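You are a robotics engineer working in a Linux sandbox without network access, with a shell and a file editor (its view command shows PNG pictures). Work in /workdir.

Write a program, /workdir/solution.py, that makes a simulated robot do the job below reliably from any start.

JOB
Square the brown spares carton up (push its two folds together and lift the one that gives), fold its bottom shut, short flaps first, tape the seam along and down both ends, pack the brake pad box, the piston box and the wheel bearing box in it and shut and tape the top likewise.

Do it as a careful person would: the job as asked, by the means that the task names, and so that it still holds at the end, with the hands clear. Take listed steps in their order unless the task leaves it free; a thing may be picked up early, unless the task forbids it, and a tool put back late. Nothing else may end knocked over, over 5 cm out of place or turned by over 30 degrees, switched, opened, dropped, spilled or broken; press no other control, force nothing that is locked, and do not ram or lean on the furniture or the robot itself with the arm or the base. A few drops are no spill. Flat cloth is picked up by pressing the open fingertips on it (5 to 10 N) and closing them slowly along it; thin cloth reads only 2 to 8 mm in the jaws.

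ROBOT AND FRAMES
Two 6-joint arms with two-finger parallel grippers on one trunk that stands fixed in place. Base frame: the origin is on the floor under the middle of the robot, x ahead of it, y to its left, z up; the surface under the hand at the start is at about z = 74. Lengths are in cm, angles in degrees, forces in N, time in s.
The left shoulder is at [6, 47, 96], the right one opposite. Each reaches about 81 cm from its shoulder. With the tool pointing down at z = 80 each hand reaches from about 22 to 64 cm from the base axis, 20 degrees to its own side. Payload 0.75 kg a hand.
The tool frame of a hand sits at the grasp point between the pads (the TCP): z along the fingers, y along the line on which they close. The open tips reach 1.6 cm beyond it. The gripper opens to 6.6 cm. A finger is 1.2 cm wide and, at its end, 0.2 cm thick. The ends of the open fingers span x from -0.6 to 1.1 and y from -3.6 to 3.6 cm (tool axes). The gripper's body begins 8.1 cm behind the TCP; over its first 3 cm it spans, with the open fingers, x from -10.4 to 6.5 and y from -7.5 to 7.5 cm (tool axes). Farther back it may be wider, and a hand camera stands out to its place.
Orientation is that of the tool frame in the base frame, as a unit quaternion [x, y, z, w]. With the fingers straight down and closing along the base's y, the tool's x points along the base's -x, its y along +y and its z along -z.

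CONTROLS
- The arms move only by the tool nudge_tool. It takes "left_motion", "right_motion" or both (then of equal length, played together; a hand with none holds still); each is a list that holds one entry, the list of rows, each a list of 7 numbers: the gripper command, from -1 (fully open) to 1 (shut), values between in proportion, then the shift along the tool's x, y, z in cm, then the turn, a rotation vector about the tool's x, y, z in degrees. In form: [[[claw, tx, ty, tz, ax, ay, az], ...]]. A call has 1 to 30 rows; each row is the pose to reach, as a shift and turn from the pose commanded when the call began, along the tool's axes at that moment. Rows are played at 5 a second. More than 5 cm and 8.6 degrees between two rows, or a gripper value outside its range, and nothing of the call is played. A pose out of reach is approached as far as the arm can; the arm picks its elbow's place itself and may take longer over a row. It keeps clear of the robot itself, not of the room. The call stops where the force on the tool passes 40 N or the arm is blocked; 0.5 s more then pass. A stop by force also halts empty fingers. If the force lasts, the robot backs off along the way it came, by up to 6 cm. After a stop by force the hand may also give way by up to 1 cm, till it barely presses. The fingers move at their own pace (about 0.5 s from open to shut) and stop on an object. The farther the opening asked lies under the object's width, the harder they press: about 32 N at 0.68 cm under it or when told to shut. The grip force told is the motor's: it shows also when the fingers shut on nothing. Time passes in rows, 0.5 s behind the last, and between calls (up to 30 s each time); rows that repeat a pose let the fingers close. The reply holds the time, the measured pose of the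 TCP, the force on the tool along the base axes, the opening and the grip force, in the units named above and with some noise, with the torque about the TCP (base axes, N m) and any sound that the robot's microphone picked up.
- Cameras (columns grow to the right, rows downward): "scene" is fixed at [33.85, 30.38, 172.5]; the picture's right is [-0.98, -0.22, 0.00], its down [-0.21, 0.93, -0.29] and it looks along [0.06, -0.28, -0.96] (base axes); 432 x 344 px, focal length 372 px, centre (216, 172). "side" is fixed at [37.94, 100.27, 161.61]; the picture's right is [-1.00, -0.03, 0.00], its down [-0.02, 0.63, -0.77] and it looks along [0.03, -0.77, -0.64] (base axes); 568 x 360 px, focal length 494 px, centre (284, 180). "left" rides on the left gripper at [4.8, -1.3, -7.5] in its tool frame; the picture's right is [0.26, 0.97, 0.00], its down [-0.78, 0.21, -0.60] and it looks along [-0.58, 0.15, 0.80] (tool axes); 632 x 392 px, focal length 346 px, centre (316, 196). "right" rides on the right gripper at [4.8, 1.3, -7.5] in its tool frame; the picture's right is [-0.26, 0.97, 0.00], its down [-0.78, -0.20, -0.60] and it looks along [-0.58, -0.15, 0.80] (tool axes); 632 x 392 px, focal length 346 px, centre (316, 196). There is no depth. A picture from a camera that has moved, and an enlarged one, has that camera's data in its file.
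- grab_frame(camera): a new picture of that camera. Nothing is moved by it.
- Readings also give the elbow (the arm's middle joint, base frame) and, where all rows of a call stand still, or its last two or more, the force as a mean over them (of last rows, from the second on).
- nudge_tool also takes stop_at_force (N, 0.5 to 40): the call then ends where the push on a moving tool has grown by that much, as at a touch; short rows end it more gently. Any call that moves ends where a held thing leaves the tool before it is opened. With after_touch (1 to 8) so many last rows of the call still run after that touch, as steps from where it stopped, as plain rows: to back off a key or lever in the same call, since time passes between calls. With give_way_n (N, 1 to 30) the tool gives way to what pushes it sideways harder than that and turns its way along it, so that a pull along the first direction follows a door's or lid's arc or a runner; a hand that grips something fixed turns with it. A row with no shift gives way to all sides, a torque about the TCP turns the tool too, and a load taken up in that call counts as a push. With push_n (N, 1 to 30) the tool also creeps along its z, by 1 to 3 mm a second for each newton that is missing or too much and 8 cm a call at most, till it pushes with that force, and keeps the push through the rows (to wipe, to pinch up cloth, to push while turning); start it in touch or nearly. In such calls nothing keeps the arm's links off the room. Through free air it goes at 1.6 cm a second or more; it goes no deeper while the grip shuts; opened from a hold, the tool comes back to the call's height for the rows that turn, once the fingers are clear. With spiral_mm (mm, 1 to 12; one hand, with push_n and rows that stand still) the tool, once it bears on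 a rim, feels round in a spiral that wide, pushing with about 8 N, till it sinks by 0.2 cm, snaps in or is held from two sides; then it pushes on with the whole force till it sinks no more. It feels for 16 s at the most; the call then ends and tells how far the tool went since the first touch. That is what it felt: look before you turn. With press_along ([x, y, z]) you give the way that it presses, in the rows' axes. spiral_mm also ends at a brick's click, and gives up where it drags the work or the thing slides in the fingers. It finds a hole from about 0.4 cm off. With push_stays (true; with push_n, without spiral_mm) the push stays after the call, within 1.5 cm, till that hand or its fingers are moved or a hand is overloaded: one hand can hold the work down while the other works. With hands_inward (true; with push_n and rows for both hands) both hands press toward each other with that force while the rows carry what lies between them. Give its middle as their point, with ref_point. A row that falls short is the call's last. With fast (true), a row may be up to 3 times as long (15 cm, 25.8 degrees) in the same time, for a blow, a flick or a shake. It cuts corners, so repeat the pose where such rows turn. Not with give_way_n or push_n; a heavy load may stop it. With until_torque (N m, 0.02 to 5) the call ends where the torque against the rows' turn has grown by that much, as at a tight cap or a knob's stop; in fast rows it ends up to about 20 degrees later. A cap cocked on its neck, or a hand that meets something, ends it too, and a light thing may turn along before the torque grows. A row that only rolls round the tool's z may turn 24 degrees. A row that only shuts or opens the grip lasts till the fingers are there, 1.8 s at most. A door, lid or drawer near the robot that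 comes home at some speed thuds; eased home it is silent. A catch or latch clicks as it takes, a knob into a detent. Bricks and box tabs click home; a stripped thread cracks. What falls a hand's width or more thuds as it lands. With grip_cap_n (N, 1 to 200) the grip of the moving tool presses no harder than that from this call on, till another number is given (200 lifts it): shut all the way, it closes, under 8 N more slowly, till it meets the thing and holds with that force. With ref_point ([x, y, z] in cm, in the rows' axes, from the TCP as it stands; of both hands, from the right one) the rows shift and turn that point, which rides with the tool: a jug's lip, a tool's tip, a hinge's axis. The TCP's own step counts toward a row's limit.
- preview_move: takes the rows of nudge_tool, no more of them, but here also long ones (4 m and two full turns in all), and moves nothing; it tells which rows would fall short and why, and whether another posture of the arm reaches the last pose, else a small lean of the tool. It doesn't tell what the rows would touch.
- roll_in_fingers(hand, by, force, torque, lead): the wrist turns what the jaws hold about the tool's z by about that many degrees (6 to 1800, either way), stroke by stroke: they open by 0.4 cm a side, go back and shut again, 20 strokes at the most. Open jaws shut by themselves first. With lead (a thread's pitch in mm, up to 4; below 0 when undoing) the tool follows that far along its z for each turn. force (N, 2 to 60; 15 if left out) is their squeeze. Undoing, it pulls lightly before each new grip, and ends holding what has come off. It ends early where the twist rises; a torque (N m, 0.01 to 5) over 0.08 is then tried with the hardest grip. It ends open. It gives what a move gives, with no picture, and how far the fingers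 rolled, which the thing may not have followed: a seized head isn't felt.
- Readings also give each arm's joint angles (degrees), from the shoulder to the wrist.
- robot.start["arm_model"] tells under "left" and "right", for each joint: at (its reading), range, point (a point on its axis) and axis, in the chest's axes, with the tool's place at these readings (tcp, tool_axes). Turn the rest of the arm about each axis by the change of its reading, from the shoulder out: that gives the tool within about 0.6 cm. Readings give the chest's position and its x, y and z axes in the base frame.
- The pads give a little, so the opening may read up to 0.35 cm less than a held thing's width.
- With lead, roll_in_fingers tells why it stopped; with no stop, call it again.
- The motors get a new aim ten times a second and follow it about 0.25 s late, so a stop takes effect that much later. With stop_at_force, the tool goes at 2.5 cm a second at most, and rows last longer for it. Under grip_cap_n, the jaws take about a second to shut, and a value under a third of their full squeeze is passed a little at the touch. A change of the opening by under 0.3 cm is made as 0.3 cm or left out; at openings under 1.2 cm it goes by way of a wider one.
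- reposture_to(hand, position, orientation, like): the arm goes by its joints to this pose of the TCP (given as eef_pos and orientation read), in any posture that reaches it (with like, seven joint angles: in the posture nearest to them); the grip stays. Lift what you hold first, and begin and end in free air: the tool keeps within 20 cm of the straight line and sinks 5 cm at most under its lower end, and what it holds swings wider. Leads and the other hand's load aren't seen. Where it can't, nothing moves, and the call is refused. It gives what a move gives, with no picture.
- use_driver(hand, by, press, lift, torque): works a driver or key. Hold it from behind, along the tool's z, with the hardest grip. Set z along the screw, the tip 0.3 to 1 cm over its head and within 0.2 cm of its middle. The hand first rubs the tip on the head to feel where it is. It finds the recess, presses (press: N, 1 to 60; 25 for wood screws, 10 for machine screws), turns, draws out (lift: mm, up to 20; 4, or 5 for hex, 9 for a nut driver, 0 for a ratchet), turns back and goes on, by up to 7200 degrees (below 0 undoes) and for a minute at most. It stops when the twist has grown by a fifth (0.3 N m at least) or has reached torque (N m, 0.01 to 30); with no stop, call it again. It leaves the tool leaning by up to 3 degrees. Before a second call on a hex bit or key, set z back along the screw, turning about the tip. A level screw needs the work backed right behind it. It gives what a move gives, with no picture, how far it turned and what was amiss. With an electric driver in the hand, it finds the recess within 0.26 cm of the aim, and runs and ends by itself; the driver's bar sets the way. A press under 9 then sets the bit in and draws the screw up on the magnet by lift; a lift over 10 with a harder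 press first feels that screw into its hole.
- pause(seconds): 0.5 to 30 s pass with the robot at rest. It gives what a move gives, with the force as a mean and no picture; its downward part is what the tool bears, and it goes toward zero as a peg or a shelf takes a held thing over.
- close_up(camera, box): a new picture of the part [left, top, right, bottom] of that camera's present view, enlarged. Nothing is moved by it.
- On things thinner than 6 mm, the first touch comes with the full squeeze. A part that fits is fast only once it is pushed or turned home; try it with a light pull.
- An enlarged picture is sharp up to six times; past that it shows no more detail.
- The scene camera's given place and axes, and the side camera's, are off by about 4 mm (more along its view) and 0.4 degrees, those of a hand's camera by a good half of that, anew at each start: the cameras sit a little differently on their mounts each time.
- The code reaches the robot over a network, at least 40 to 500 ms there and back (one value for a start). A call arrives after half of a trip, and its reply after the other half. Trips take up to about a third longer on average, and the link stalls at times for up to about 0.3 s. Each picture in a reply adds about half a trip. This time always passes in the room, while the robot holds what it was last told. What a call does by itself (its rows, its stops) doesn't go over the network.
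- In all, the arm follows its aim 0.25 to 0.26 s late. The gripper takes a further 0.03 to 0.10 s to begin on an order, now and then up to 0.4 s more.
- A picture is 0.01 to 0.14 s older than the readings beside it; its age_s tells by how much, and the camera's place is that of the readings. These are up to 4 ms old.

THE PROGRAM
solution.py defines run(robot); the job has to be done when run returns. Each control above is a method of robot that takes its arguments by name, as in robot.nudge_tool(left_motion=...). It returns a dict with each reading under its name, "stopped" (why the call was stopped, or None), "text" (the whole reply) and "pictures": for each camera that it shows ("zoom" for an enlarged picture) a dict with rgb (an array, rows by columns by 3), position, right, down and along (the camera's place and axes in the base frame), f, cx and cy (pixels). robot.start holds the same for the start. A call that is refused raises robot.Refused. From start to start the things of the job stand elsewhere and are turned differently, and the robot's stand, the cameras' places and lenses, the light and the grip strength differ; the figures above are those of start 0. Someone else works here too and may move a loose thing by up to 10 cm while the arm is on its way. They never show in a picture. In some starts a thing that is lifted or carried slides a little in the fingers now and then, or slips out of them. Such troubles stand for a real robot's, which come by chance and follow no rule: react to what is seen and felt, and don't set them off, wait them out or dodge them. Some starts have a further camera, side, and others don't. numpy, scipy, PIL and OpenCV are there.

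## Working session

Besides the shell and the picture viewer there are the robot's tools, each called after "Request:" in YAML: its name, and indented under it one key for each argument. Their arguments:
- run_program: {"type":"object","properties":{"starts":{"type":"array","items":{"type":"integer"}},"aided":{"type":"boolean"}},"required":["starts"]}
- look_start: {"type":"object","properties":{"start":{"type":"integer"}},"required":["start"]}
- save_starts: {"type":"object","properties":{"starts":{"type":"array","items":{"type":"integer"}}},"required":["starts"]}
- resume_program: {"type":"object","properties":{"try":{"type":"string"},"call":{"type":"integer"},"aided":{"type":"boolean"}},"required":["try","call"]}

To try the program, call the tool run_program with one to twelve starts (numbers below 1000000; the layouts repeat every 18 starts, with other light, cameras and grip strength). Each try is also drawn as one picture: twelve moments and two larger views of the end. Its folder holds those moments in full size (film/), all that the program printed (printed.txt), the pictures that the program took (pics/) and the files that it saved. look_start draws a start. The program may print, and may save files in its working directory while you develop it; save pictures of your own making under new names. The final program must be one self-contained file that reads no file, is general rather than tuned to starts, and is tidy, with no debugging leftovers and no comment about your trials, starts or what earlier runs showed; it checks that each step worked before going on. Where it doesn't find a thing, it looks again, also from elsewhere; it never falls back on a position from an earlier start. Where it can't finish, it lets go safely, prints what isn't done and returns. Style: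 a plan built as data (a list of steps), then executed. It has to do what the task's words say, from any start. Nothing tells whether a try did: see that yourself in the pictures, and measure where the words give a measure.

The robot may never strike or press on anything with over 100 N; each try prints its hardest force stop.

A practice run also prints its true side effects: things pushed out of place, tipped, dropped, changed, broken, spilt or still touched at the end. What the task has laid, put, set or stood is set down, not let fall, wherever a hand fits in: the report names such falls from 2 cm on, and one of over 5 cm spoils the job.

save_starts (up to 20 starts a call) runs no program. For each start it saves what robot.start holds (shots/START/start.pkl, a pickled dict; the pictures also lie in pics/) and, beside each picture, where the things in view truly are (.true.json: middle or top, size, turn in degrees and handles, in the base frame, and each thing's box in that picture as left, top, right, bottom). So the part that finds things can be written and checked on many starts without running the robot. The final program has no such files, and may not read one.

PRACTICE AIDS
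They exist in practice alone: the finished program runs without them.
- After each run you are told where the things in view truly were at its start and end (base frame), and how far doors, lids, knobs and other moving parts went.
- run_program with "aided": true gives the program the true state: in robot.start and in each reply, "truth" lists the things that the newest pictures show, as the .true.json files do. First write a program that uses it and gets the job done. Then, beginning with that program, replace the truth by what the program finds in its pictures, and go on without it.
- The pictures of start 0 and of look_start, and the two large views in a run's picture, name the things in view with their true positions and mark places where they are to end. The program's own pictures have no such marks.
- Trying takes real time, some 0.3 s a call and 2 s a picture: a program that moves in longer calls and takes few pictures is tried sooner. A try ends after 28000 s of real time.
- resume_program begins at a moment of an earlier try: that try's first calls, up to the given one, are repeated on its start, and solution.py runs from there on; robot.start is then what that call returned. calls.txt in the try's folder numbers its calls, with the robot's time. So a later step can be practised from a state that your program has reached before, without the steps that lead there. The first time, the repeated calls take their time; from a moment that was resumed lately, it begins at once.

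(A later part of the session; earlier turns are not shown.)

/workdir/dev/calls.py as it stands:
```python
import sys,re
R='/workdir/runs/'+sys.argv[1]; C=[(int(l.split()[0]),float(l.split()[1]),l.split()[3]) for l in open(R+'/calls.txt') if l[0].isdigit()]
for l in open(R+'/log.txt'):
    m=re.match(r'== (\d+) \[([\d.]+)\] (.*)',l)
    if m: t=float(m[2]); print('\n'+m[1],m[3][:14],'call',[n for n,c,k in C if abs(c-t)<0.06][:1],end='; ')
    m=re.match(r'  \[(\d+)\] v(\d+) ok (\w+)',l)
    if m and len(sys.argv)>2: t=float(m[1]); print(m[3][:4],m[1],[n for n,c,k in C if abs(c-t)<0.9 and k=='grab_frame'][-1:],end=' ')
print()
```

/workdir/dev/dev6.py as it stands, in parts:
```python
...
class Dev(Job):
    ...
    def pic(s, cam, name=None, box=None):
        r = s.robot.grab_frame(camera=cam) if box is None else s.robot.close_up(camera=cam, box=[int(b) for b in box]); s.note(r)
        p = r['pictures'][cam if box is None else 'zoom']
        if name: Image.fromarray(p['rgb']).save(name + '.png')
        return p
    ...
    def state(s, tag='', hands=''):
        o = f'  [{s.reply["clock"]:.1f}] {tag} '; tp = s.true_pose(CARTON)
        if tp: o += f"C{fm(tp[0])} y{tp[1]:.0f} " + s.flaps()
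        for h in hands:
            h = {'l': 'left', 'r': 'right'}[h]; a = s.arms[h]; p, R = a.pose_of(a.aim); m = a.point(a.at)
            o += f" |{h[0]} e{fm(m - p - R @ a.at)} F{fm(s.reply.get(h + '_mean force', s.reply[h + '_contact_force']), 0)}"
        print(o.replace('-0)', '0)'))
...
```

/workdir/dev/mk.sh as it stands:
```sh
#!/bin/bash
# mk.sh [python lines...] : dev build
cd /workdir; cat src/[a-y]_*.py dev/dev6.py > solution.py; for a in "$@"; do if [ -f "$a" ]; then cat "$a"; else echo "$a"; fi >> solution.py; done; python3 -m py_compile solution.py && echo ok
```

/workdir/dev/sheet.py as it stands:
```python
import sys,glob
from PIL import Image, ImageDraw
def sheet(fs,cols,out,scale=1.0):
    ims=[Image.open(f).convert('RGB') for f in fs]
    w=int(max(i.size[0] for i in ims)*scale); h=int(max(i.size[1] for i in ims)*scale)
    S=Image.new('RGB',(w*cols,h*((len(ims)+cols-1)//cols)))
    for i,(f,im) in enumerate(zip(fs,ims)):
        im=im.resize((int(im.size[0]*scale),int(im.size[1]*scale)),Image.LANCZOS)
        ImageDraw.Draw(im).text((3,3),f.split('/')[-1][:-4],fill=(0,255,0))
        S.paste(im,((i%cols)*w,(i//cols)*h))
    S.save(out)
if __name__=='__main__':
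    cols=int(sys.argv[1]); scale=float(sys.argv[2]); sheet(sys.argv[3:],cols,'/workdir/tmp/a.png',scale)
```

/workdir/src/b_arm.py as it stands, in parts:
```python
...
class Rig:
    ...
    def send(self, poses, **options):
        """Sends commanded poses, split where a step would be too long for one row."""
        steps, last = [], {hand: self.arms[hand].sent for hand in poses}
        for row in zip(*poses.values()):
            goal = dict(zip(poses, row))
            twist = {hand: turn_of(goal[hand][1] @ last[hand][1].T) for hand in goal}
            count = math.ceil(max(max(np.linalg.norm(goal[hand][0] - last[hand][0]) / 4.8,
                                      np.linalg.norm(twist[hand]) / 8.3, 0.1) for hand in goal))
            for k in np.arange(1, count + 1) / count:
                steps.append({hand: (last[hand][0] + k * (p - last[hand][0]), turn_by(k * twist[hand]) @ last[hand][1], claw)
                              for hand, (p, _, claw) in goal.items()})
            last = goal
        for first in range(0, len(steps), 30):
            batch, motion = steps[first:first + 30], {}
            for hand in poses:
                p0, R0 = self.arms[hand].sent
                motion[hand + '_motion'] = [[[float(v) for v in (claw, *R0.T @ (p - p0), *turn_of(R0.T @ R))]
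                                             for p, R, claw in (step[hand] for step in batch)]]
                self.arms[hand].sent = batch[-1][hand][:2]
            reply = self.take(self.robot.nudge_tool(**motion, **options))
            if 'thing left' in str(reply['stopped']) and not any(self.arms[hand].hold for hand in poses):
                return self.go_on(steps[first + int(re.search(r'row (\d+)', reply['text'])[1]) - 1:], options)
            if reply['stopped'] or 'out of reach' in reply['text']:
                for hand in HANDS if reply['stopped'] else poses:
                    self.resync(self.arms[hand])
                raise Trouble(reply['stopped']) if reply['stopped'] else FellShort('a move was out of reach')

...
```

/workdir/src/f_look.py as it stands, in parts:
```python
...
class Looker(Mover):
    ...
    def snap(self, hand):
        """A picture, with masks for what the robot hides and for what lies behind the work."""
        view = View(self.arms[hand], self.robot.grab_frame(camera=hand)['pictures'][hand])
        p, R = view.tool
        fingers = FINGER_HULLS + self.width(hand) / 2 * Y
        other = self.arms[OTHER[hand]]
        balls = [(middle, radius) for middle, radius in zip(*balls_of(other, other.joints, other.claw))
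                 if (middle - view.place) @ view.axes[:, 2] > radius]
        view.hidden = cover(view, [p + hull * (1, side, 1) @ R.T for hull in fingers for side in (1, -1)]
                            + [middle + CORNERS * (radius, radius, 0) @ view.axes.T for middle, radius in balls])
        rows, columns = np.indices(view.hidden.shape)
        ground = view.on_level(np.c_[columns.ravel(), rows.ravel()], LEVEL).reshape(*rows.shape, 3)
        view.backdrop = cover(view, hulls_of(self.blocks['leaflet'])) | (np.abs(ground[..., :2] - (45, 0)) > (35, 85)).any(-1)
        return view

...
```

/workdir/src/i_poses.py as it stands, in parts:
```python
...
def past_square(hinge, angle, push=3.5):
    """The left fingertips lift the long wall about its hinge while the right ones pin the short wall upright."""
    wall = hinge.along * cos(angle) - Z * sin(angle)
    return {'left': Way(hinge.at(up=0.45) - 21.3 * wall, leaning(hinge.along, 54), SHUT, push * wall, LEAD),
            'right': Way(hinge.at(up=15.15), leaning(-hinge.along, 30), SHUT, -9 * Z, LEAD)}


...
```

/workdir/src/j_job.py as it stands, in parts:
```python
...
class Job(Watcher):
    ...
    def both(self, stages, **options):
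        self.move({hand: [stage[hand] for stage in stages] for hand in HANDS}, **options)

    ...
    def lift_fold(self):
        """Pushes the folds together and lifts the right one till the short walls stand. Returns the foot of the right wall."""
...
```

```bash
cd /workdir && for s in 110 107; do echo == $s; grep -E "\] (push|give|mid|risen|pin|past) |Trouble|>>" runs/131_start$s/log.txt | cut -c1-150 | sed 's/b(0 0 0 0) t(0 0 0 0)//'; done; echo == 111; sed -n '/== 2/,$p' runs/131_start111/log.txt | cut -c1-190
```

```text
== 110
  [244.7] push  C(39.7 -9.8 74.7) y-90 W(2)  |l e(0.3 0.2 0.2) F(-5 23 4) |r e(0.4 -0.1 -0.0) F(-2 -20 2)
  [247.6] give  C(39.8 -9.8 75.3) y-90 W(8)  |l e(0.4 0.1 0.2) F(-2 19 3) |r e(0.6 -0.1 0.2) F(4 -16 -3)
  [251.0] mid  C(39.8 -9.0 78.2) y-89 W(30)  |l e(0.4 0.0 0.2) F(5 5 -2) |r e(0.4 -0.1 0.5) F(0 -10 1)
  [256.9] risen  C(39.8 -2.8 82.2) y-89 W(88)  |l e(0.3 0.1 0.2) F(0 2 4) |r e(0.6 -0.5 0.3) F(-4 -7 4)
  [259.1] pin  C(39.8 -2.2 82.2) y-89 W(93)  |l e(0.1 -0.2 0.3) F(0 3 4) |r e(0.3 -0.0 0.2) F(-2 -3 14)
  [269.2] past  C(39.8 -5.1 88.8) y-89 W(135)  |l e(-0.3 -0.0 -0.7) F(0 1 -6) |r e(0.3 -0.0 -0.0) F(-1 -3 15)
== 107
  [263.9] push  C(41.5 -9.7 74.7) y-92 W(2)  |l e(0.3 0.0 0.0) F(-2 21 6) |r e(-0.1 0.0 -0.2) F(-4 -18 2)
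  [266.7] give  C(41.5 -9.6 75.6) y-92 W(9)  |l e(0.3 -0.0 0.0) F(0 19 4) |r e(0.1 0.0 0.2) F(2 -17 -4)
  [270.0] mid  C(41.5 -8.7 78.2) y-91 W(31)  |l e(0.0 0.0 0.0) F(4 6 -3) |r e(0.0 0.0 0.1) F(-1 -8 -1)
  [275.8] risen  C(41.5 -2.6 82.2) y-91 W(88)  |l e(-0.2 0.0 0.0) F(-1 3 6) |r e(0.1 -0.4 -0.1) F(-4 -6 2)
  [277.7] pin  C(41.4 -2.2 82.2) y-91 W(91)  |l e(0.0 -0.0 0.2) F(2 3 3) |r e(0.1 -0.3 -0.3) F(-1 -4 13)
  [287.6] past  C(41.2 -5.0 88.9) y-89 W(133)  |l e(-0.4 -0.1 -0.8) F(0 1 -3) |r e(0.0 -0.3 -0.4) F(0 -2 11)
== 111
== 2 [140.2] square the carton up
  [148] v20 confirm piston 0/23821 err(0.81 0.15 -0.78)
  [165] v21 hold piston (-0.0 -0.1 -0.4 0.1 -0.0) mis 0.000 w 5.26 err(0.0 0.7 -0.1)
  [176] v22 ok piston  (52.1 17.9 -89.6) err(0.70 0.06 -0.59) mis 0.000 firm 122
  [190] v23 confirm brake  4/22232 err(0.54 0.07 -0.15)
  [203] v24 hold brake  (-0.2 -0.2 -0.8 0.8 -0.0) mis 0.000 w 4.88 err(-0.6 -0.6 0.2)
  [218] v25 ok brake   (33.7 32.0 60.0) err(0.63 0.22 -0.04) mis 0.000 firm 114
  [226] v26 confirm wheel  0/17818 err(0.72 0.02 0.53)
Trouble at "square the carton up": there is no place to set the wheel bearing box down
  [242] v27 hold wheel  (0.1 -0.2 0.2 0.5 -0.0) mis 0.000 w 4.56 err(-0.6 0.2 -0.0)
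  [257] v29 ok carton (2 0 0 0) (40.5 -18.6 -84.6) err(0.81 -0.01 0.37) mis 0.012 firm 1337 next (7 0 0 0) -324 W(2) b(0 0 0 0) t(0 0 0 0)
  [262] v30 ok wheel   (52.6 4.4 -6.9) err(0.71 -0.02 0.08) mis 0.000 firm 95
  [269] v31 confirm wheel  0/18838 err(0.71 -0.02 0.08)
  [285] v32 hold wheel  (0.1 -0.3 -0.7 0.0 0.0) mis 0.002 w 4.56 err(-0.3 0.6 -0.1)
Trouble at "square the carton up": the left arm cannot reach [62. 14. 75.]
GAVE UP
  [298] v33 hold wheel  (-0.0 0.1 0.9 0.2 0.0) mis 0.000 w 4.56 err(-0.6 0.2 -0.1)
real 383 clock 305.0
```

View /workdir/runs/121_start111/film.png

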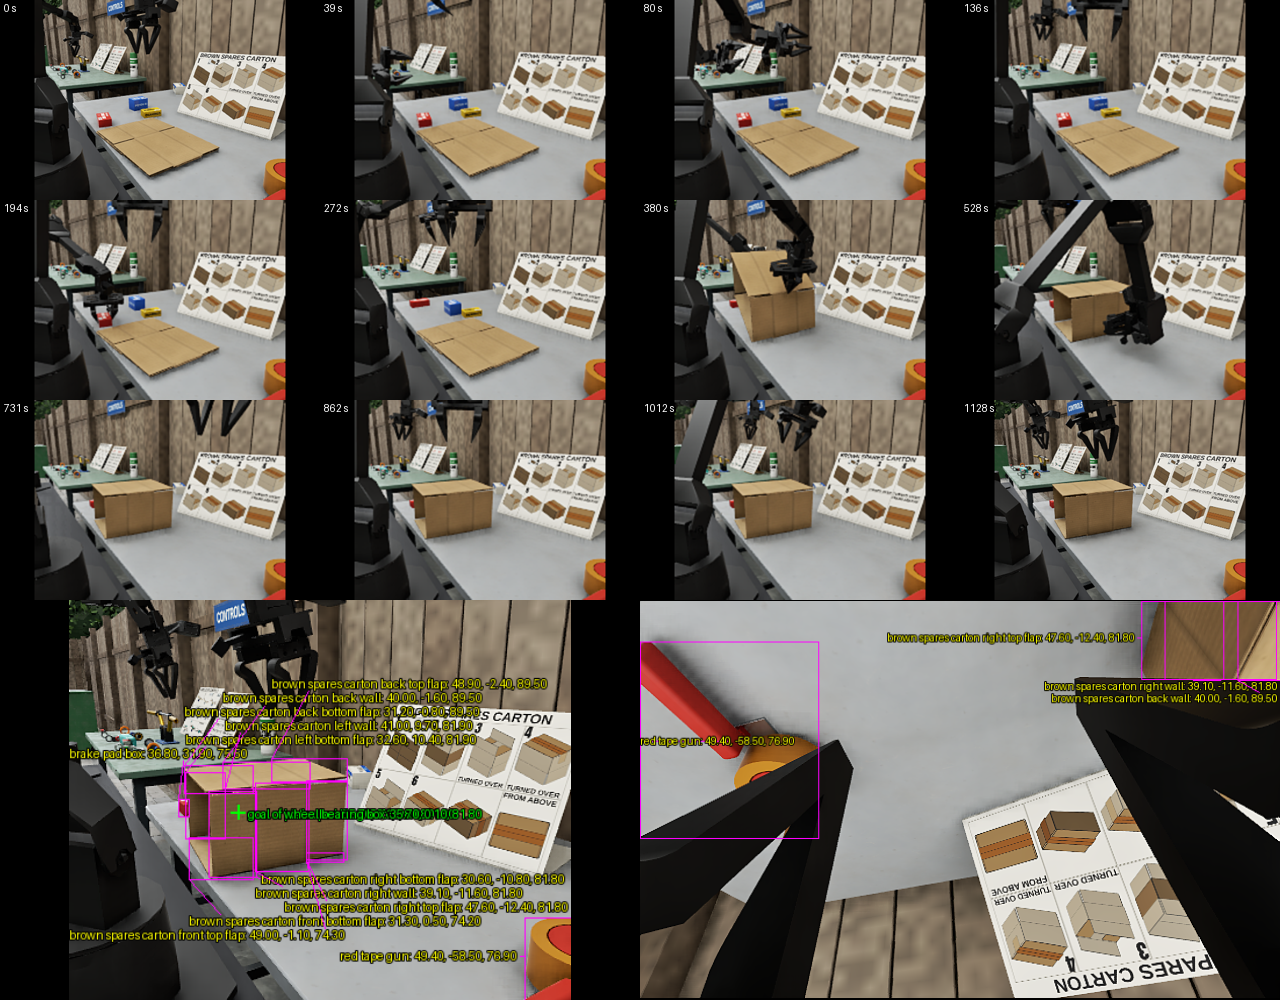

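```bash
cd /workdir && ls runs/121_start111/pics/*.png | xargs -n1 basename | sed 's/.png//' | tr '\n' ' ' | cut -c1-1200
```

```text
000_left 000_right 000_scene 000_side 006_left 010_left 014_left 017_right 021_right 025_right 029_left 033_left 037_left 041_left 047_right 051_right 056_right 060_right 065_right 070_left 073_left 077_left 081_right 086_left 095_left 102_left 109_left 118_left 125_left 128_left 136_left 142_left 149_left 152_right 156_left 159_left 168_left 175_left 181_right 183_left 189_left 193_right 197_left 198_right 215_left 219_right 227_left 228_right 233_left 238_right 242_left 243_right 250_left 254_right 263_left 264_right 271_left 275_right 284_left 285_right 292_left 296_right 300_left 303_right 308_right 312_left 315_left 318_left 321_right 325_right 328_right 331_left 334_left 337_right 343_left 346_right 350_left 353_right 358_right 362_left 365_left 368_left 371_right 374_right 377_right 381_left 384_left 387_right 392_left 395_right 400_left 403_right 407_right 411_left 414_left 417_left 421_right 424_right 427_right 430_left 433_left 436_right 442_left 445_right 449_left 452_right 456_right 461_left 464_left 467_left 470_right 473_right 476_right 479_left 482_left 485_right 491_left 494_right 498_left 501_right 505_right 510_left 513_left 516_left 519_right 522_right 525_right 
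```

```bash
cd /workdir && python3 dev/sheet.py 4 0.55 runs/121_start111/pics/{175_left,189_left,197_left,215_left,219_right,227_left,228_right,233_left,238_right,242_left,243_right,250_left,263_left,271_left,284_left,292_left,296_right,300_left,303_right,312_left}.png
```

```text
(no output)
```

View /workdir/tmp/a.png

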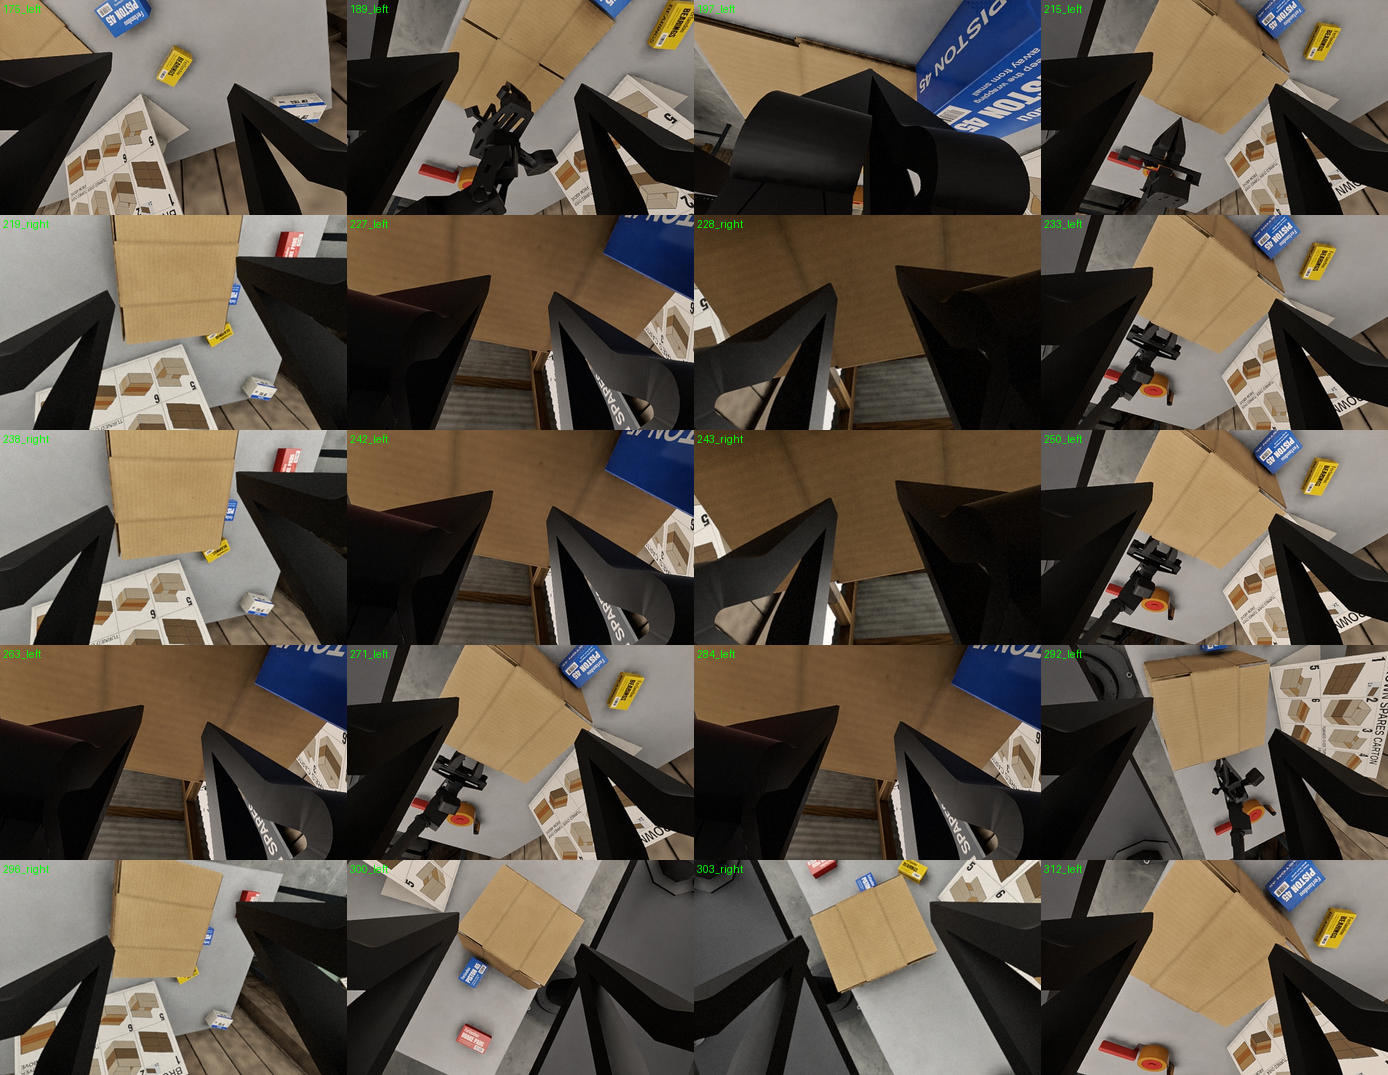

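View /workdir/runs/121_start100/film.png

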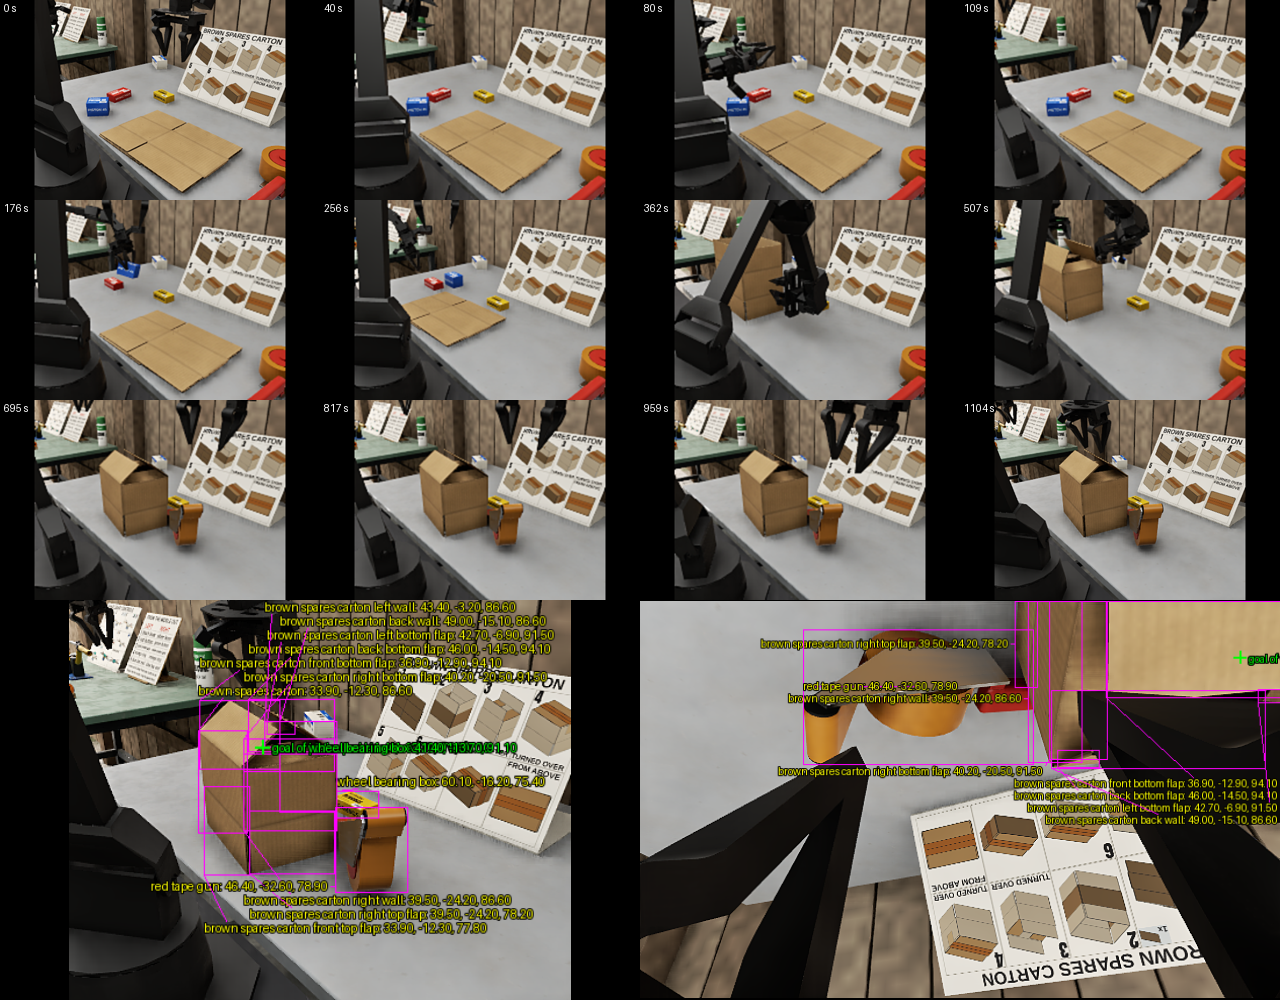

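```bash
cd /workdir && ls runs/121_start100/pics/*.png | xargs -n1 basename | sed 's/.png//' | tr '\n' ' ' | cut -c400-1500; echo; awk '$2>600 && $2<760' runs/121_start100/calls.txt | sed 's/nudge_tool/n/;s/grab_frame/G/;s/ s / /' | tr '\n' ';'; cat src/f_look.py src/e_fit.py
```

```text
6_right 212_left 213_right 222_left 225_right 231_left 232_right 240_left 243_right 251_left 252_right 260_left 264_right 271_left 272_right 281_left 285_right 292_left 293_right 300_right 303_right 308_right 313_right 315_right 317_right 324_left 327_right 332_left 335_right 338_right 341_right 344_right 347_left 352_left 355_left 358_right 361_right 364_right 367_left 370_left 373_right 378_right 382_right 385_right 389_left 393_left 396_left 399_right 402_right 405_right 409_left 412_left 415_right 420_right 423_right 426_right 430_left 435_left 438_left 441_right 444_right 447_right 450_left 453_left 456_right 461_right 464_right 468_right 472_left 476_left 479_left 482_right 485_right 488_right 491_left 494_left 497_right 503_right 506_right 509_right 513_left 517_left 520_left 523_right 526_right 529_right 533_left 536_left 539_right 544_right 547_right 550_right 554_left 558_left 561_left 565_right 568_right 571_right 574_left 577_left 580_right 585_right 588_right 591_right 595_left 600_left 603_left 606_right 609_right 612_right 615_left 618_left 621_right 

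253 600.9 n;254 603.1 n;255 604.9 n;256 605.7 n;257 605.8 G;258 610.6 n;259 611.4 n;260 611.5 G;261 615.3 n;262 616.1 n;263 616.9 n;264 617.6 n;265 617.7 G;266 619.5 n;267 621.6 n;268 626.4 n;269 626.5 G;270 629.8 n;271 629.9 G;272 631.9 n;273 631.9 G;274 637.4 n;275 639.4 n;276 641.4 n;277 642.5 n;278 647.3 n;279 648.0 n;280 648.1 G;281 652.1 n;282 652.9 n;283 653.0 G;284 659.7 n;285 663.1 n;286 663.9 n;287 664.0 G;288 668.9 n;289 669.6 n;290 669.7 G;291 673.1 n;292 673.9 n;293 674.0 G;294 677.4 n;295 678.1 n;296 678.2 G;297 681.6 n;298 682.4 n;299 682.4 G;300 685.1 n;301 685.9 n;302 686.0 G;303 692.8 n;304 695.0 n;305 695.8 n;306 695.8 G;307 698.3 n;308 699.1 n;309 699.2 G;310 701.8 n;311 702.6 n;312 702.7 G;313 705.2 n;314 706.0 n;315 706.1 G;316 708.8 n;317 709.5 n;318 709.6 G;319 711.7 n;320 712.5 n;321 712.6 G;322 714.8 n;323 715.6 n;324 715.7 G;325 719.6 n;326 720.4 n;327 720.4 G;328 724.0 n;329 726.0 n;330 729.2 n;331 730.0 n;332 730.1 G;333 733.6 n;334 734.3 n;335 734.4 G;336 737.8 n;337 738.5 n;338 738.6 G;339 745.3 n;340 747.3 n;341 748.1 n;342 748.2 G;343 754.8 n;344 756.9 n;345 757.7 n;346 757.8 G;
# --------------------------------------------------------------------------- looking
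LEVEL = 74.0                                # the table top
FINGER_HULLS = vec([(x, y, z) for z, xs, ys in ((1.8, (-0.1, 1.2), (-0.1, 0.4)), (-4.6, (-2.9, 2.6), (0.3, 2.3)))
                    for x in xs for y in ys],
                   [(x, y, z) for z in (-4.4, -6.6) for x in (-2.9, 2.55) for y in (-0.2, 3)])
# Camera places, for the left hand, and turns about the line of sight from which the arms are calibrated.
SIGHTINGS = ([(26, 14, 112, 0), (36, 26, 104, 35), (36, 12, 122, -30)],
             [(20, 12, 97, 100), (42, 14, 110, -110), (24, 32, 120, 150), (28, 20, 104, -150)],
             [(30, 10, 104, -70), (22, 24, 108, 70), (40, 22, 118, 130), (28, 12, 120, -140)])


def board_through(points, dice):
    """The block round the leaning board on which most of the points lie."""
    points, best = points[(points[:, 2] > LEVEL + 2) & (np.linalg.norm(points - (60, 0, LEVEL), axis=1) < 70)], []
    for a, b, c in points[dice.integers(len(points), size=(400, 3))]:
        normal = cross(b - a, c - a)
        if 0.2 < abs(normal[2]) / (np.linalg.norm(normal) + 1e-9) < 0.8:
            best = max(best, points[np.abs((points - a) @ unit(normal)) < 0.5], key=len)
    if len(best) < 40:
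        raise Trouble('the leaflet was not seen')
    best = best[np.linalg.norm(best - np.median(best, axis=0), axis=1) < 25]
    axes = frame(np.linalg.svd(best - best.mean(0), full_matrices=False)[2][2], y=Z)
    low, high = (best @ axes).min(0), (best @ axes).max(0)
    return Block(axes @ (low + high) / 2, axes, (high - low) / 2 * (1, 1, 0) + (3, 3, 0.4))


class Looker(Mover):
    """Takes pictures with the hand cameras, and calibrates the arms by them."""

    def __init__(self, robot):
        super().__init__(robot)
        self.lens = {hand: View(arm, robot.start['pictures'][hand]).on_hand for hand, arm in self.arms.items()}
        self.blocks['unknown'] = [Block(vec(50, 0, 77), np.eye(3), vec(32, 90, 6))]
        self.blocks['leaflet'] = [Block(vec(78, 0, 88), turn(Y, 25), vec(16, 90, 20))]

    def snap(self, hand):
        """A picture, with masks for what the robot hides and for what lies behind the work."""
        view = View(self.arms[hand], self.robot.grab_frame(camera=hand)['pictures'][hand])
        p, R = view.tool
        fingers = FINGER_HULLS + self.width(hand) / 2 * Y
        other = self.arms[OTHER[hand]]
        balls = [(middle, radius) for middle, radius in zip(*balls_of(other, other.joints, other.claw))
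                 if (middle - view.place) @ view.axes[:, 2] > radius]
        view.hidden = cover(view, [p + hull * (1, side, 1) @ R.T for hull in fingers for side in (1, -1)]
                            + [middle + CORNERS * (radius, radius, 0) @ view.axes.T for middle, radius in balls])
        rows, columns = np.indices(view.hidden.shape)
        ground = view.on_level(np.c_[columns.ravel(), rows.ravel()], LEVEL).reshape(*rows.shape, 3)
        view.backdrop = cover(view, hulls_of(self.blocks['leaflet'])) | (np.abs(ground[..., :2] - (45, 0)) > (35, 85)).any(-1)
        return view

    def viewpoint(self, hand, place, target, spin=0):
        """The camera at that place, with the target in the part of the picture that the fingers leave free."""
        sight = unit(target - place)
        down = turn(sight, spin) @ (unit((target - self.arms[hand].shoulder) * (1, 1, 0)) + Z)
        at, axes = self.lens[hand]
        return Way(place, frame(sight, y=down) @ (axes @ turn(X, 12)).T, OPEN, at=at)

    def views_from(self, hand, viewpoints):
        """A picture from the first of the viewpoints that the hand, if idle, can get to, as a list of one or none."""
        for way in [] if self.arms[hand].hold or self.arms[hand].force.any() else viewpoints:
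            with suppress(NoRoom):
                goal = self.posture_for(hand, [way], room=10)
                if self.gauge(hand, claw=OPEN)(goal) > 2.5:
                    self.travel(hand, goal, OPEN)
                    self.glide(hand, goal)
                    return [self.snap(hand)]
        return []

    def views_over(self, hand, target, height=42, back=13, swing=0):
        """A picture from above the target, from the side of the hand's shoulder."""
        toward = about_z(swing) @ unit((self.arms[hand].shoulder - target) * (1, 1, 0))
        return self.views_from(hand, (self.viewpoint(hand, target + (back + more) * toward + (height - less) * Z, target, spin)
                                      for more, less in ((0, 0), (6, 2), (12, 4), (20, 6), (-6, 0), (28, 8))
                                      for spin in (0, 50, -50, 180)))

    def calibrate(self):
        """Finds the errors of both arms' readings from many pictures of the leaflet, and where that stands."""
        for hand, arm in self.arms.items():
            for lift in (4, 8, 2):
                with suppress(self.robot.Refused):
                    self.swing(hand, arm.aim - vec(0, lift, 0, 0, 0, 0))
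                    break
        target, views = vec(70, -10, 86), []
        for sightings in SIGHTINGS:
            for hand, side in SIDES.items():
                for x, y, z, spin in sightings:
                    views += self.views_from(hand, (self.viewpoint(hand, vec(x - out, (y + out) * side, z), target, spin + more)
                                                    for out in (0, 4, 8) for more in (0, 25, -25)))
            bundle = Bundle(views)
            commanded = [arm.aim - arm.offset for arm in self.arms.values()]
            miss = bundle.adjust(list(self.arms.values()))
            for arm, q in zip(self.arms.values(), commanded):
                arm.aim = q + arm.offset
            target = np.median(bundle.points, axis=0)
            useful = [view.arm.name for view, count in zip(views, np.bincount(bundle.view)) if count > 60]
            if miss < 0.15 and min(map(useful.count, HANDS)) >= 6:
                self.blocks['leaflet'] = [board_through(bundle.points, self.dice)]
                for arm in self.arms.values():
                    arm.white = white_in(view for view in views if view.arm is arm)
                return
        raise Trouble('the arms could not be calibrated')

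# --------------------------------------------------------------------------- fitting shapes to pictures
# Hue, its tolerance, and the least strength of colour with which a pixel counts.
COLOURS = {'card': (3, 11, 0.07), 'tape': (1, 10, 0.2), 'red': (-26, 13, 0.06), 'yellow': (21, 8, 0.1), 'blue': (186, 22, 0.07)}
PLAY = cv2.getStructuringElement(cv2.MORPH_ELLIPSE, (35, 35))   # how far an outline may be off, in pixels


def cover(view, hulls):
    """The pixels that the convex hulls cover."""
    mask = np.zeros(view.rgb.shape[:2], np.uint8)
    for hull in hulls:
        points = np.clip(view.pixels(hull), -2000, 2000)
        cv2.fillConvexPoly(mask, cv2.convexHull(np.int32(np.round(16 * points))), 1, shift=4)
    return mask


def likeness(view, colours):
    """For each pixel from 1, has one of the colours, over 0, cannot tell, to -1, has not."""
    hue, strength, light = view.tints
    score = np.full(hue.shape, -1, np.float32)
    for colour in colours:
        middle, spread, least = COLOURS[colour]
        fits = np.abs(wrap(hue - middle)) < spread + 0.3 / (strength + 0.01)
        level = np.maximum(least, 0.45 * cv2.dilate(np.float32(strength * fits * (light > 0.2)), np.ones((5, 5))))
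        score = np.maximum(score, np.where(fits, np.clip((strength / level - 1) * 2.5, -1, 1), -1))
    return np.float32(score * np.clip((light - 0.1) / 0.1, 0, 1))


def redness(view):
    """Scores for the red of the gun's handle in the hand's shadow. The darkest pixels tell nothing."""
    red, green, blue = np.moveaxis(view.colours(1), -1, 0)
    total = red + green + blue
    score = np.clip(12 * ((red - green - np.maximum(green - blue, 0)) / (total + 45) - 0.2), -1, 1)
    return np.where(score > 0, score, score * np.clip(total / 50 - 0.5, 0, 1))


def filled(score):
    """The scores with each patch of colour filled out to its convex outline, over print and labels."""
    joined = cv2.morphologyEx(np.uint8(score > 0.5), cv2.MORPH_OPEN, np.ones((2, 2)))
    for outline in cv2.findContours(cv2.dilate(joined, np.ones((3, 3))), cv2.RETR_EXTERNAL, cv2.CHAIN_APPROX_SIMPLE)[0]:
        inside = cv2.fillConvexPoly(np.zeros_like(joined), cv2.convexHull(outline), 1)
        score[cv2.erode(inside, np.ones((5, 5))) > 0] = 1
    return score


def patches(score):
    """The middles of the largest patches of a colour."""
    _, _, stats, middles = cv2.connectedComponentsWithStats(np.uint8(score > 0.5))
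    return [middles[k] for k in 1 + np.argsort(-stats[1:, cv2.CC_STAT_AREA])[:3] if stats[k, cv2.CC_STAT_AREA] > 200]


def merit(scores, masks):
    return sum(cv2.sumElems(cv2.copyTo(score, mask))[0] for score, mask in zip(scores, masks))


class Fit:
    """The values with which the masks of a shape, one for each picture of scores, cover its colour best."""

    def __init__(self, scores, masks, guess, steps, doubt=lambda *values: 0):
        self.scores, self.masks, self.values, self.doubt = scores, masks, vec(*guess), doubt
        for size in (4, 1, 0.3):
            simplex = self.values + size * np.vstack([np.zeros(len(steps)), np.diag(steps)])
            self.values = minimize(lambda values: -self.merit(values), self.values, method='Nelder-Mead',
                                   options={'initial_simplex': simplex, 'xatol': 0.1 * size, 'fatol': 1e9, 'maxfev': 250}).x
        self.best = self.merit(self.values)

    def merit(self, values):
        return merit(self.scores, self.masks(*values)) - self.doubt(*values)

    @cached_property
    def misfit(self):
        """The share of the pixels near the outline that speak against it."""
        wrong = told = 1.0
        for score, mask in zip(self.scores, self.masks(*self.values)):
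            inside = cv2.morphologyEx(mask, cv2.MORPH_CLOSE, np.ones((5, 5)))
            near, far = (cv2.morphologyEx(inside, cv2.MORPH_GRADIENT, np.ones((n, n))) > 0 for n in (5, 17))
            agreed = (score * (2.0 * inside - 1))[far & ~near]
            wrong, told = wrong - agreed[agreed < 0].sum(), told + np.abs(agreed).sum()
        return wrong / told

    def firmness(self, changes):
        """The least number of pixels that speak against changing any one value by that much."""
        return min(self.best - self.merit(self.values + way * change) for change in np.diag(changes) for way in (-1, 1))
```

```bash
cd /workdir && python3 dev/sheet.py 3 0.7 runs/121_start100/pics/{308_right,313_right,315_right,317_right,324_left,327_right,335_right,338_right,344_right}.png
```

```text
(no output)
```

View /workdir/tmp/a.png

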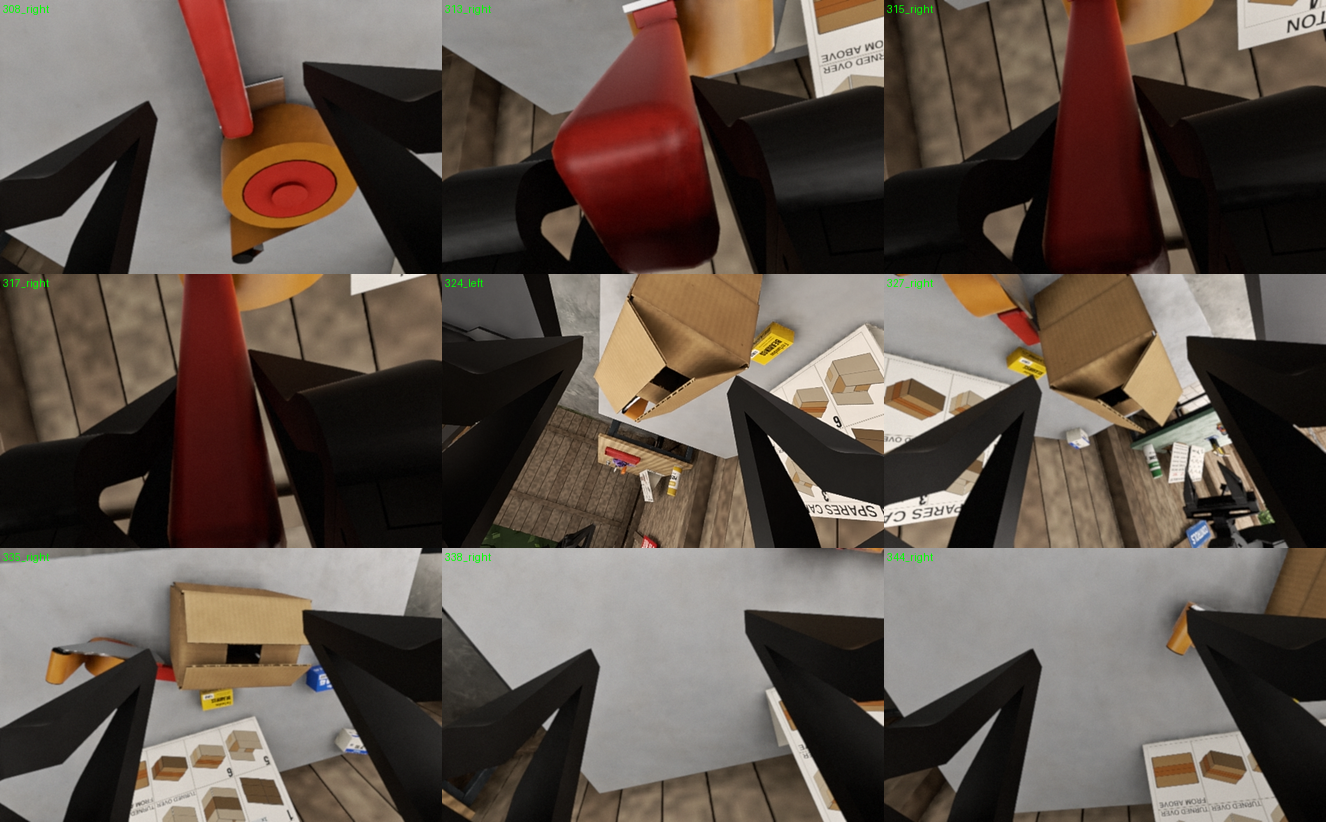

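Request:
resume_program:
  try: "121_start100"
  call: 274

```text
start 100: the program crashed; ended at 637 s after 0 calls; force stops 0; side effects: spares carton front bottom is still touched; picture: runs/132_start100/film.png
truly, at the start (base frame, cm): brown spares carton middle [39.7, -25.9, 74.2], turned -86.0 degrees; brake pad box middle [46.7, 5.0, 75.5], turned 10.0 degrees; brown spares carton inside top [35.3, -26.2, 81.8], turned -86.0 degrees; piston box middle [33.7, -2.1, 76.6], turned -34.0 degrees; wheel bearing box middle [60.3, -7.5, 75.4], turned -89.0 degrees; brown spares carton back wall middle [40.9, -40.8, 75.1], turned to 178.0 degrees (shut 90.0, open 0.0); brown spares carton back bottom flap middle [32.0, -41.5, 75.1], turned to 0.0 degrees (shut 90.0, open 0.0); brown spares carton right wall middle [41.1, -43.9, 74.4], turned to 2.0 degrees (shut 90.0, open 0.0); brown spares carton back top flap middle [49.7, -40.2, 75.1], turned to 0.0 degrees (shut 90.0, open 0.0); brown spares carton right bottom flap middle [32.6, -44.5, 74.4], turned to -0.0 degrees (shut 90.0, open 0.0); brown spares carton right top flap middle [49.6, -43.2, 74.4], turned to -0.0 degrees (shut 90.0, open 0.0); brown spares carton left wall middle [39.5, -22.9, 74.8], turned to 2.0 degrees (shut 90.0, open 0.0); brown spares carton front bottom flap middle [30.9, -26.6, 74.2], turned to 0.0 degrees (shut 90.0, open 0.0); brown spares carton front top flap middle [48.6, -25.2, 74.2], turned to 0.0 degrees (shut 90.0, open 0.0); brown spares carton left bottom flap middle [31.0, -23.5, 74.8], turned to 0.0 degrees (shut 90.0, open 0.0); brown spares carton left top flap middle [48.0, -22.2, 74.8], turned to 0.0 degrees (shut 90.0, open 0.0)
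truly, at the end (base frame, cm): brown spares carton middle [32.5, -14.7, 86.6], turned -99.0 degrees; brake pad box middle [51.6, 18.1, 75.5], turned -91.0 degrees; brown spares carton inside top [40.1, -15.9, 91.1], turned -99.0 degrees; piston box middle [60.0, 14.2, 76.6], turned -90.0 degrees; wheel bearing box middle [60.1, -16.2, 75.4], turned -91.0 degrees; brown spares carton front bottom flap middle [36.2, -15.3, 91.7], turned to 90.0 degrees (shut 90.0, open 0.0); brown spares carton right bottom flap middle [39.0, -22.6, 91.3], turned to 89.7 degrees (shut 90.0, open 0.0); brown spares carton back bottom flap middle [44.6, -16.5, 93.9], turned to 55.1 degrees (shut 90.0, open 0.0); brown spares carton left bottom flap middle [41.2, -9.1, 91.3], turned to 89.7 degrees (shut 90.0, open 0.0); brown spares carton back wall middle [47.7, -17.0, 86.6], turned to 89.6 degrees (shut 90.0, open 0.0); brown spares carton right wall middle [38.4, -26.4, 86.6], turned to 90.4 degrees (shut 90.0, open 0.0); brown spares carton left wall middle [41.8, -5.3, 86.6], turned to 90.4 degrees (shut 90.0, open 0.0); brown spares carton front top flap middle [32.4, -14.7, 77.8], turned to -0.5 degrees (shut 90.0, open 0.0); brown spares carton right top flap middle [38.4, -26.4, 78.2], turned to -0.0 degrees (shut 90.0, open 0.0); brown spares carton back top flap middle [47.5, -17.0, 77.8], turned to 2.5 degrees (shut 90.0, open 0.0); brown spares carton left top flap middle [41.8, -5.3, 78.2], turned to 0.0 degrees (shut 90.0, open 0.0)
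truly, parts that move: brown spares carton back wall turns from 90 (shut) to 0 (open) degrees: 178 at the start, 45 to 178 on the way, 89.6 at the end; brown spares carton back bottom flap turns from 90 (shut) to 0 (open) degrees: 0 at the start, 0 to 90.3 on the way, 55.1 at the end; brown spares carton right wall turns from 90 (shut) to 0 (open) degrees: 2 at the start, 2 to 135 on the way, 90.4 at the end; brown spares carton back top flap turns from 90 (shut) to 0 (open) degrees: 0 at the start, -0.7 to 2.5 on the way, 2.5 at the end; brown spares carton right bottom flap turns from 90 (shut) to 0 (open) degrees: -0 at the start, -0 to 112.5 on the way, 89.7 at the end; brown spares carton right top flap turns from 90 (shut) to 0 (open) degrees: -0 at the start, -0 to -0 on the way, -0 at the end; brown spares carton left wall turns from 90 (shut) to 0 (open) degrees: 2 at the start, 2 to 135 on the way, 90.4 at the end; brown spares carton front bottom flap turns from 90 (shut) to 0 (open) degrees: 0 at the start, 0 to 90.3 on the way, 90 at the end
Traceback (most recent call last):
  File "solution.py", line 1939, in run
    b = Dev(robot); t = time.time()
  File "solution.py", line 1829, in __init__
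    super().__init__(robot)
    ~~~~~~~~~~~~~~~~^^^^^^^
  File "solution.py", line 1273, in __init__
    super().__init__(robot)
    ~~~~~~~~~~~~~~~~^^^^^^^
  File "solution.py", line 993, in __init__
    super().__init__(robot)
    ~~~~~~~~~~~~~~~~^^^^^^^
  File "solution.py", line 790, in __init__
    self.lens = {hand: View(arm, robot.start['pictures'][hand]).on_hand for hand, arm in self.arms.items()}
                                 ~~~~~~~~~~~~~~~~~~~~~~~^^^^^^
KeyError: 'left'
```

```bash
cd /workdir && sed -n '120,140p' dev/dev6.py; python3 dev/calls.py 131_start110 x | tail -8; cat > dev/e60.py <<'E'
def main(b):
    hinge = b.lift_fold()
    def ps(angle, push, up):
        w = past_square(hinge, angle, push); w['left'] = w['left']._replace(p=w['left'].p + up * Z); return w
    for up, push in ((1.5, 1.5), (1.5, 3.5), (1.5, 6), (0.6, 3.5), (0.3, 3.5), (0, 0), (0, 3.5)):
        b.both([ps(0, 0, up)], spin=3); b.both([ps(0, push, up)], hold=2); b.pic('scene'); b.state(f'pin {up} {push}', 'lr')
        b.both([ps(a, push, up) for a in (3, 6, 10)], speed=0.5, hold=2); b.pic('scene'); b.state('  at 10', 'lr')
        b.both([ps(a, 0, up) for a in (6, 0)], speed=1)
E
bash dev/mk.sh "FROM='131_start110'" "MARKS=False" dev/e60.py
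```

```text
    b.save(); _print('reached step', b.stepno, 'of', len(PLAN))
def run(robot):
    import types; m = types.ModuleType(__name__); m.__dict__.update(globals()); sys.modules[__name__] = m
    b = Dev(robot); t = time.time()
    try: main(b)
    except Trouble as e: print('TROUBLE', e, traceback.format_exc()[-500:])
    except Exception as e: print('CRASH', traceback.format_exc()[-1500:])
    print('real', round(time.time() - t), 'clock', b.reply['clock']); b.dump()

0 calibrate the  call []; 
1 find the thing call [44]; cart 119 [61] tape 119 [61] brak 119 [61] pist 119 [61] whee 119 [61] 
2 square the car call [60]; pist 155 [77] brak 190 [95] cart 219 [110] cart 297 [144] 
3 stand it botto call [143]; cart 344 [161] 
ok
```

Request:
resume_program:
  try: "131_start110"
  call: 110
  aided: true

```text
start 110: the program ran to its end; ended at 306 s after 54 calls; force stops 0; side effects: spares carton right is still touched; spares carton left is still touched; picture: runs/133_start110/film.png
truly, at the start (base frame, cm): brake pad box middle [51.9, 9.3, 75.5], turned -140.0 degrees; brown spares carton inside top [28.6, -6.9, 81.8], turned -85.0 degrees; piston box middle [36.2, 22.0, 76.6], turned -92.0 degrees; wheel bearing box middle [57.3, 26.5, 75.4], turned -11.0 degrees; brown spares carton left bottom flap middle [24.4, -4.3, 74.8], turned to 0.0 degrees (shut 90.0, open 0.0); brown spares carton left wall middle [32.8, -3.6, 74.8], turned to 2.0 degrees (shut 90.0, open 0.0); brown spares carton front bottom flap middle [24.2, -7.3, 74.2], turned to 0.0 degrees (shut 90.0, open 0.0); brown spares carton left top flap middle [41.3, -2.8, 74.8], turned to 0.0 degrees (shut 90.0, open 0.0); brown spares carton back bottom flap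 middle [25.6, -22.3, 75.1], turned to 0.0 degrees (shut 90.0, open 0.0); brown spares carton back wall middle [34.4, -21.5, 75.1], turned to 178.0 degrees (shut 90.0, open 0.0); brown spares carton front top flap middle [41.9, -5.8, 74.2], turned to 0.0 degrees (shut 90.0, open 0.0); brown spares carton back top flap middle [43.3, -20.7, 75.1], turned to 0.0 degrees (shut 90.0, open 0.0)
truly, at the end (base frame, cm): brown spares carton middle [39.7, -2.5, 74.2], turned -89.0 degrees; brake pad box middle [53.0, 17.8, 75.5], turned 149.0 degrees; brown spares carton inside top [35.2, -2.6, 81.8], turned -89.0 degrees; piston box middle [27.1, 19.1, 76.6], turned -121.0 degrees; wheel bearing box middle [57.3, 26.5, 75.4], turned -11.0 degrees; brown spares carton left wall middle [39.5, 8.4, 81.9], turned to 91.5 degrees (shut 90.0, open 0.0); brown spares carton right wall middle [39.9, -13.0, 81.9], turned to 91.5 degrees (shut 90.0, open 0.0); brown spares carton left top flap middle [48.0, 8.6, 81.9], turned to 0.0 degrees (shut 90.0, open 0.0); brown spares carton left bottom flap middle [31.0, 8.2, 81.9], turned to 0.4 degrees (shut 90.0, open 0.0); brown spares carton back wall middle [39.7, -2.1, 89.5], turned to 88.5 degrees (shut 90.0, open 0.0); brown spares carton right top flap middle [48.4, -12.8, 81.9], turned to -0.0 degrees (shut 90.0, open 0.0); brown spares carton right bottom flap middle [31.4, -13.1, 81.9], turned to -0.0 degrees (shut 90.0, open 0.0); brown spares carton back top flap middle [48.6, -1.9, 89.5], turned to 0.0 degrees (shut 90.0, open 0.0); brown spares carton front top flap middle [48.6, -2.3, 74.2], turned to 0.2 degrees (shut 90.0, open 0.0); brown spares carton back bottom flap middle [30.8, -2.2, 89.5], turned to 0.0 degrees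 (shut 90.0, open 0.0); brown spares carton front bottom flap middle [30.8, -2.6, 74.2], turned to 0.0 degrees (shut 90.0, open 0.0)
truly, parts that move: brown spares carton left bottom flap turns from 90 (shut) to 0 (open) degrees: 0 at the start, 0 to 0.4 on the way, 0.4 at the end; brown spares carton left wall turns from 90 (shut) to 0 (open) degrees: 2 at the start, 2 to 91.5 on the way, 91.5 at the end; brown spares carton front bottom flap turns from 90 (shut) to 0 (open) degrees: 0 at the start, 0 to 0 on the way, 0 at the end; brown spares carton left top flap turns from 90 (shut) to 0 (open) degrees: 0 at the start, 0 to 0 on the way, 0 at the end; brown spares carton back bottom flap turns from 90 (shut) to 0 (open) degrees: 0 at the start, 0 to 0 on the way, 0 at the end; brown spares carton back wall turns from 90 (shut) to 0 (open) degrees: 178 at the start, 88.5 to 178 on the way, 88.5 at the end; brown spares carton front top flap turns from 90 (shut) to 0 (open) degrees: 0 at the start, 0 to 0.2 on the way, 0.2 at the end; brown spares carton back top flap turns from 90 (shut) to 0 (open) degrees: 0 at the start, 0 to 0 on the way, 0 at the end
```

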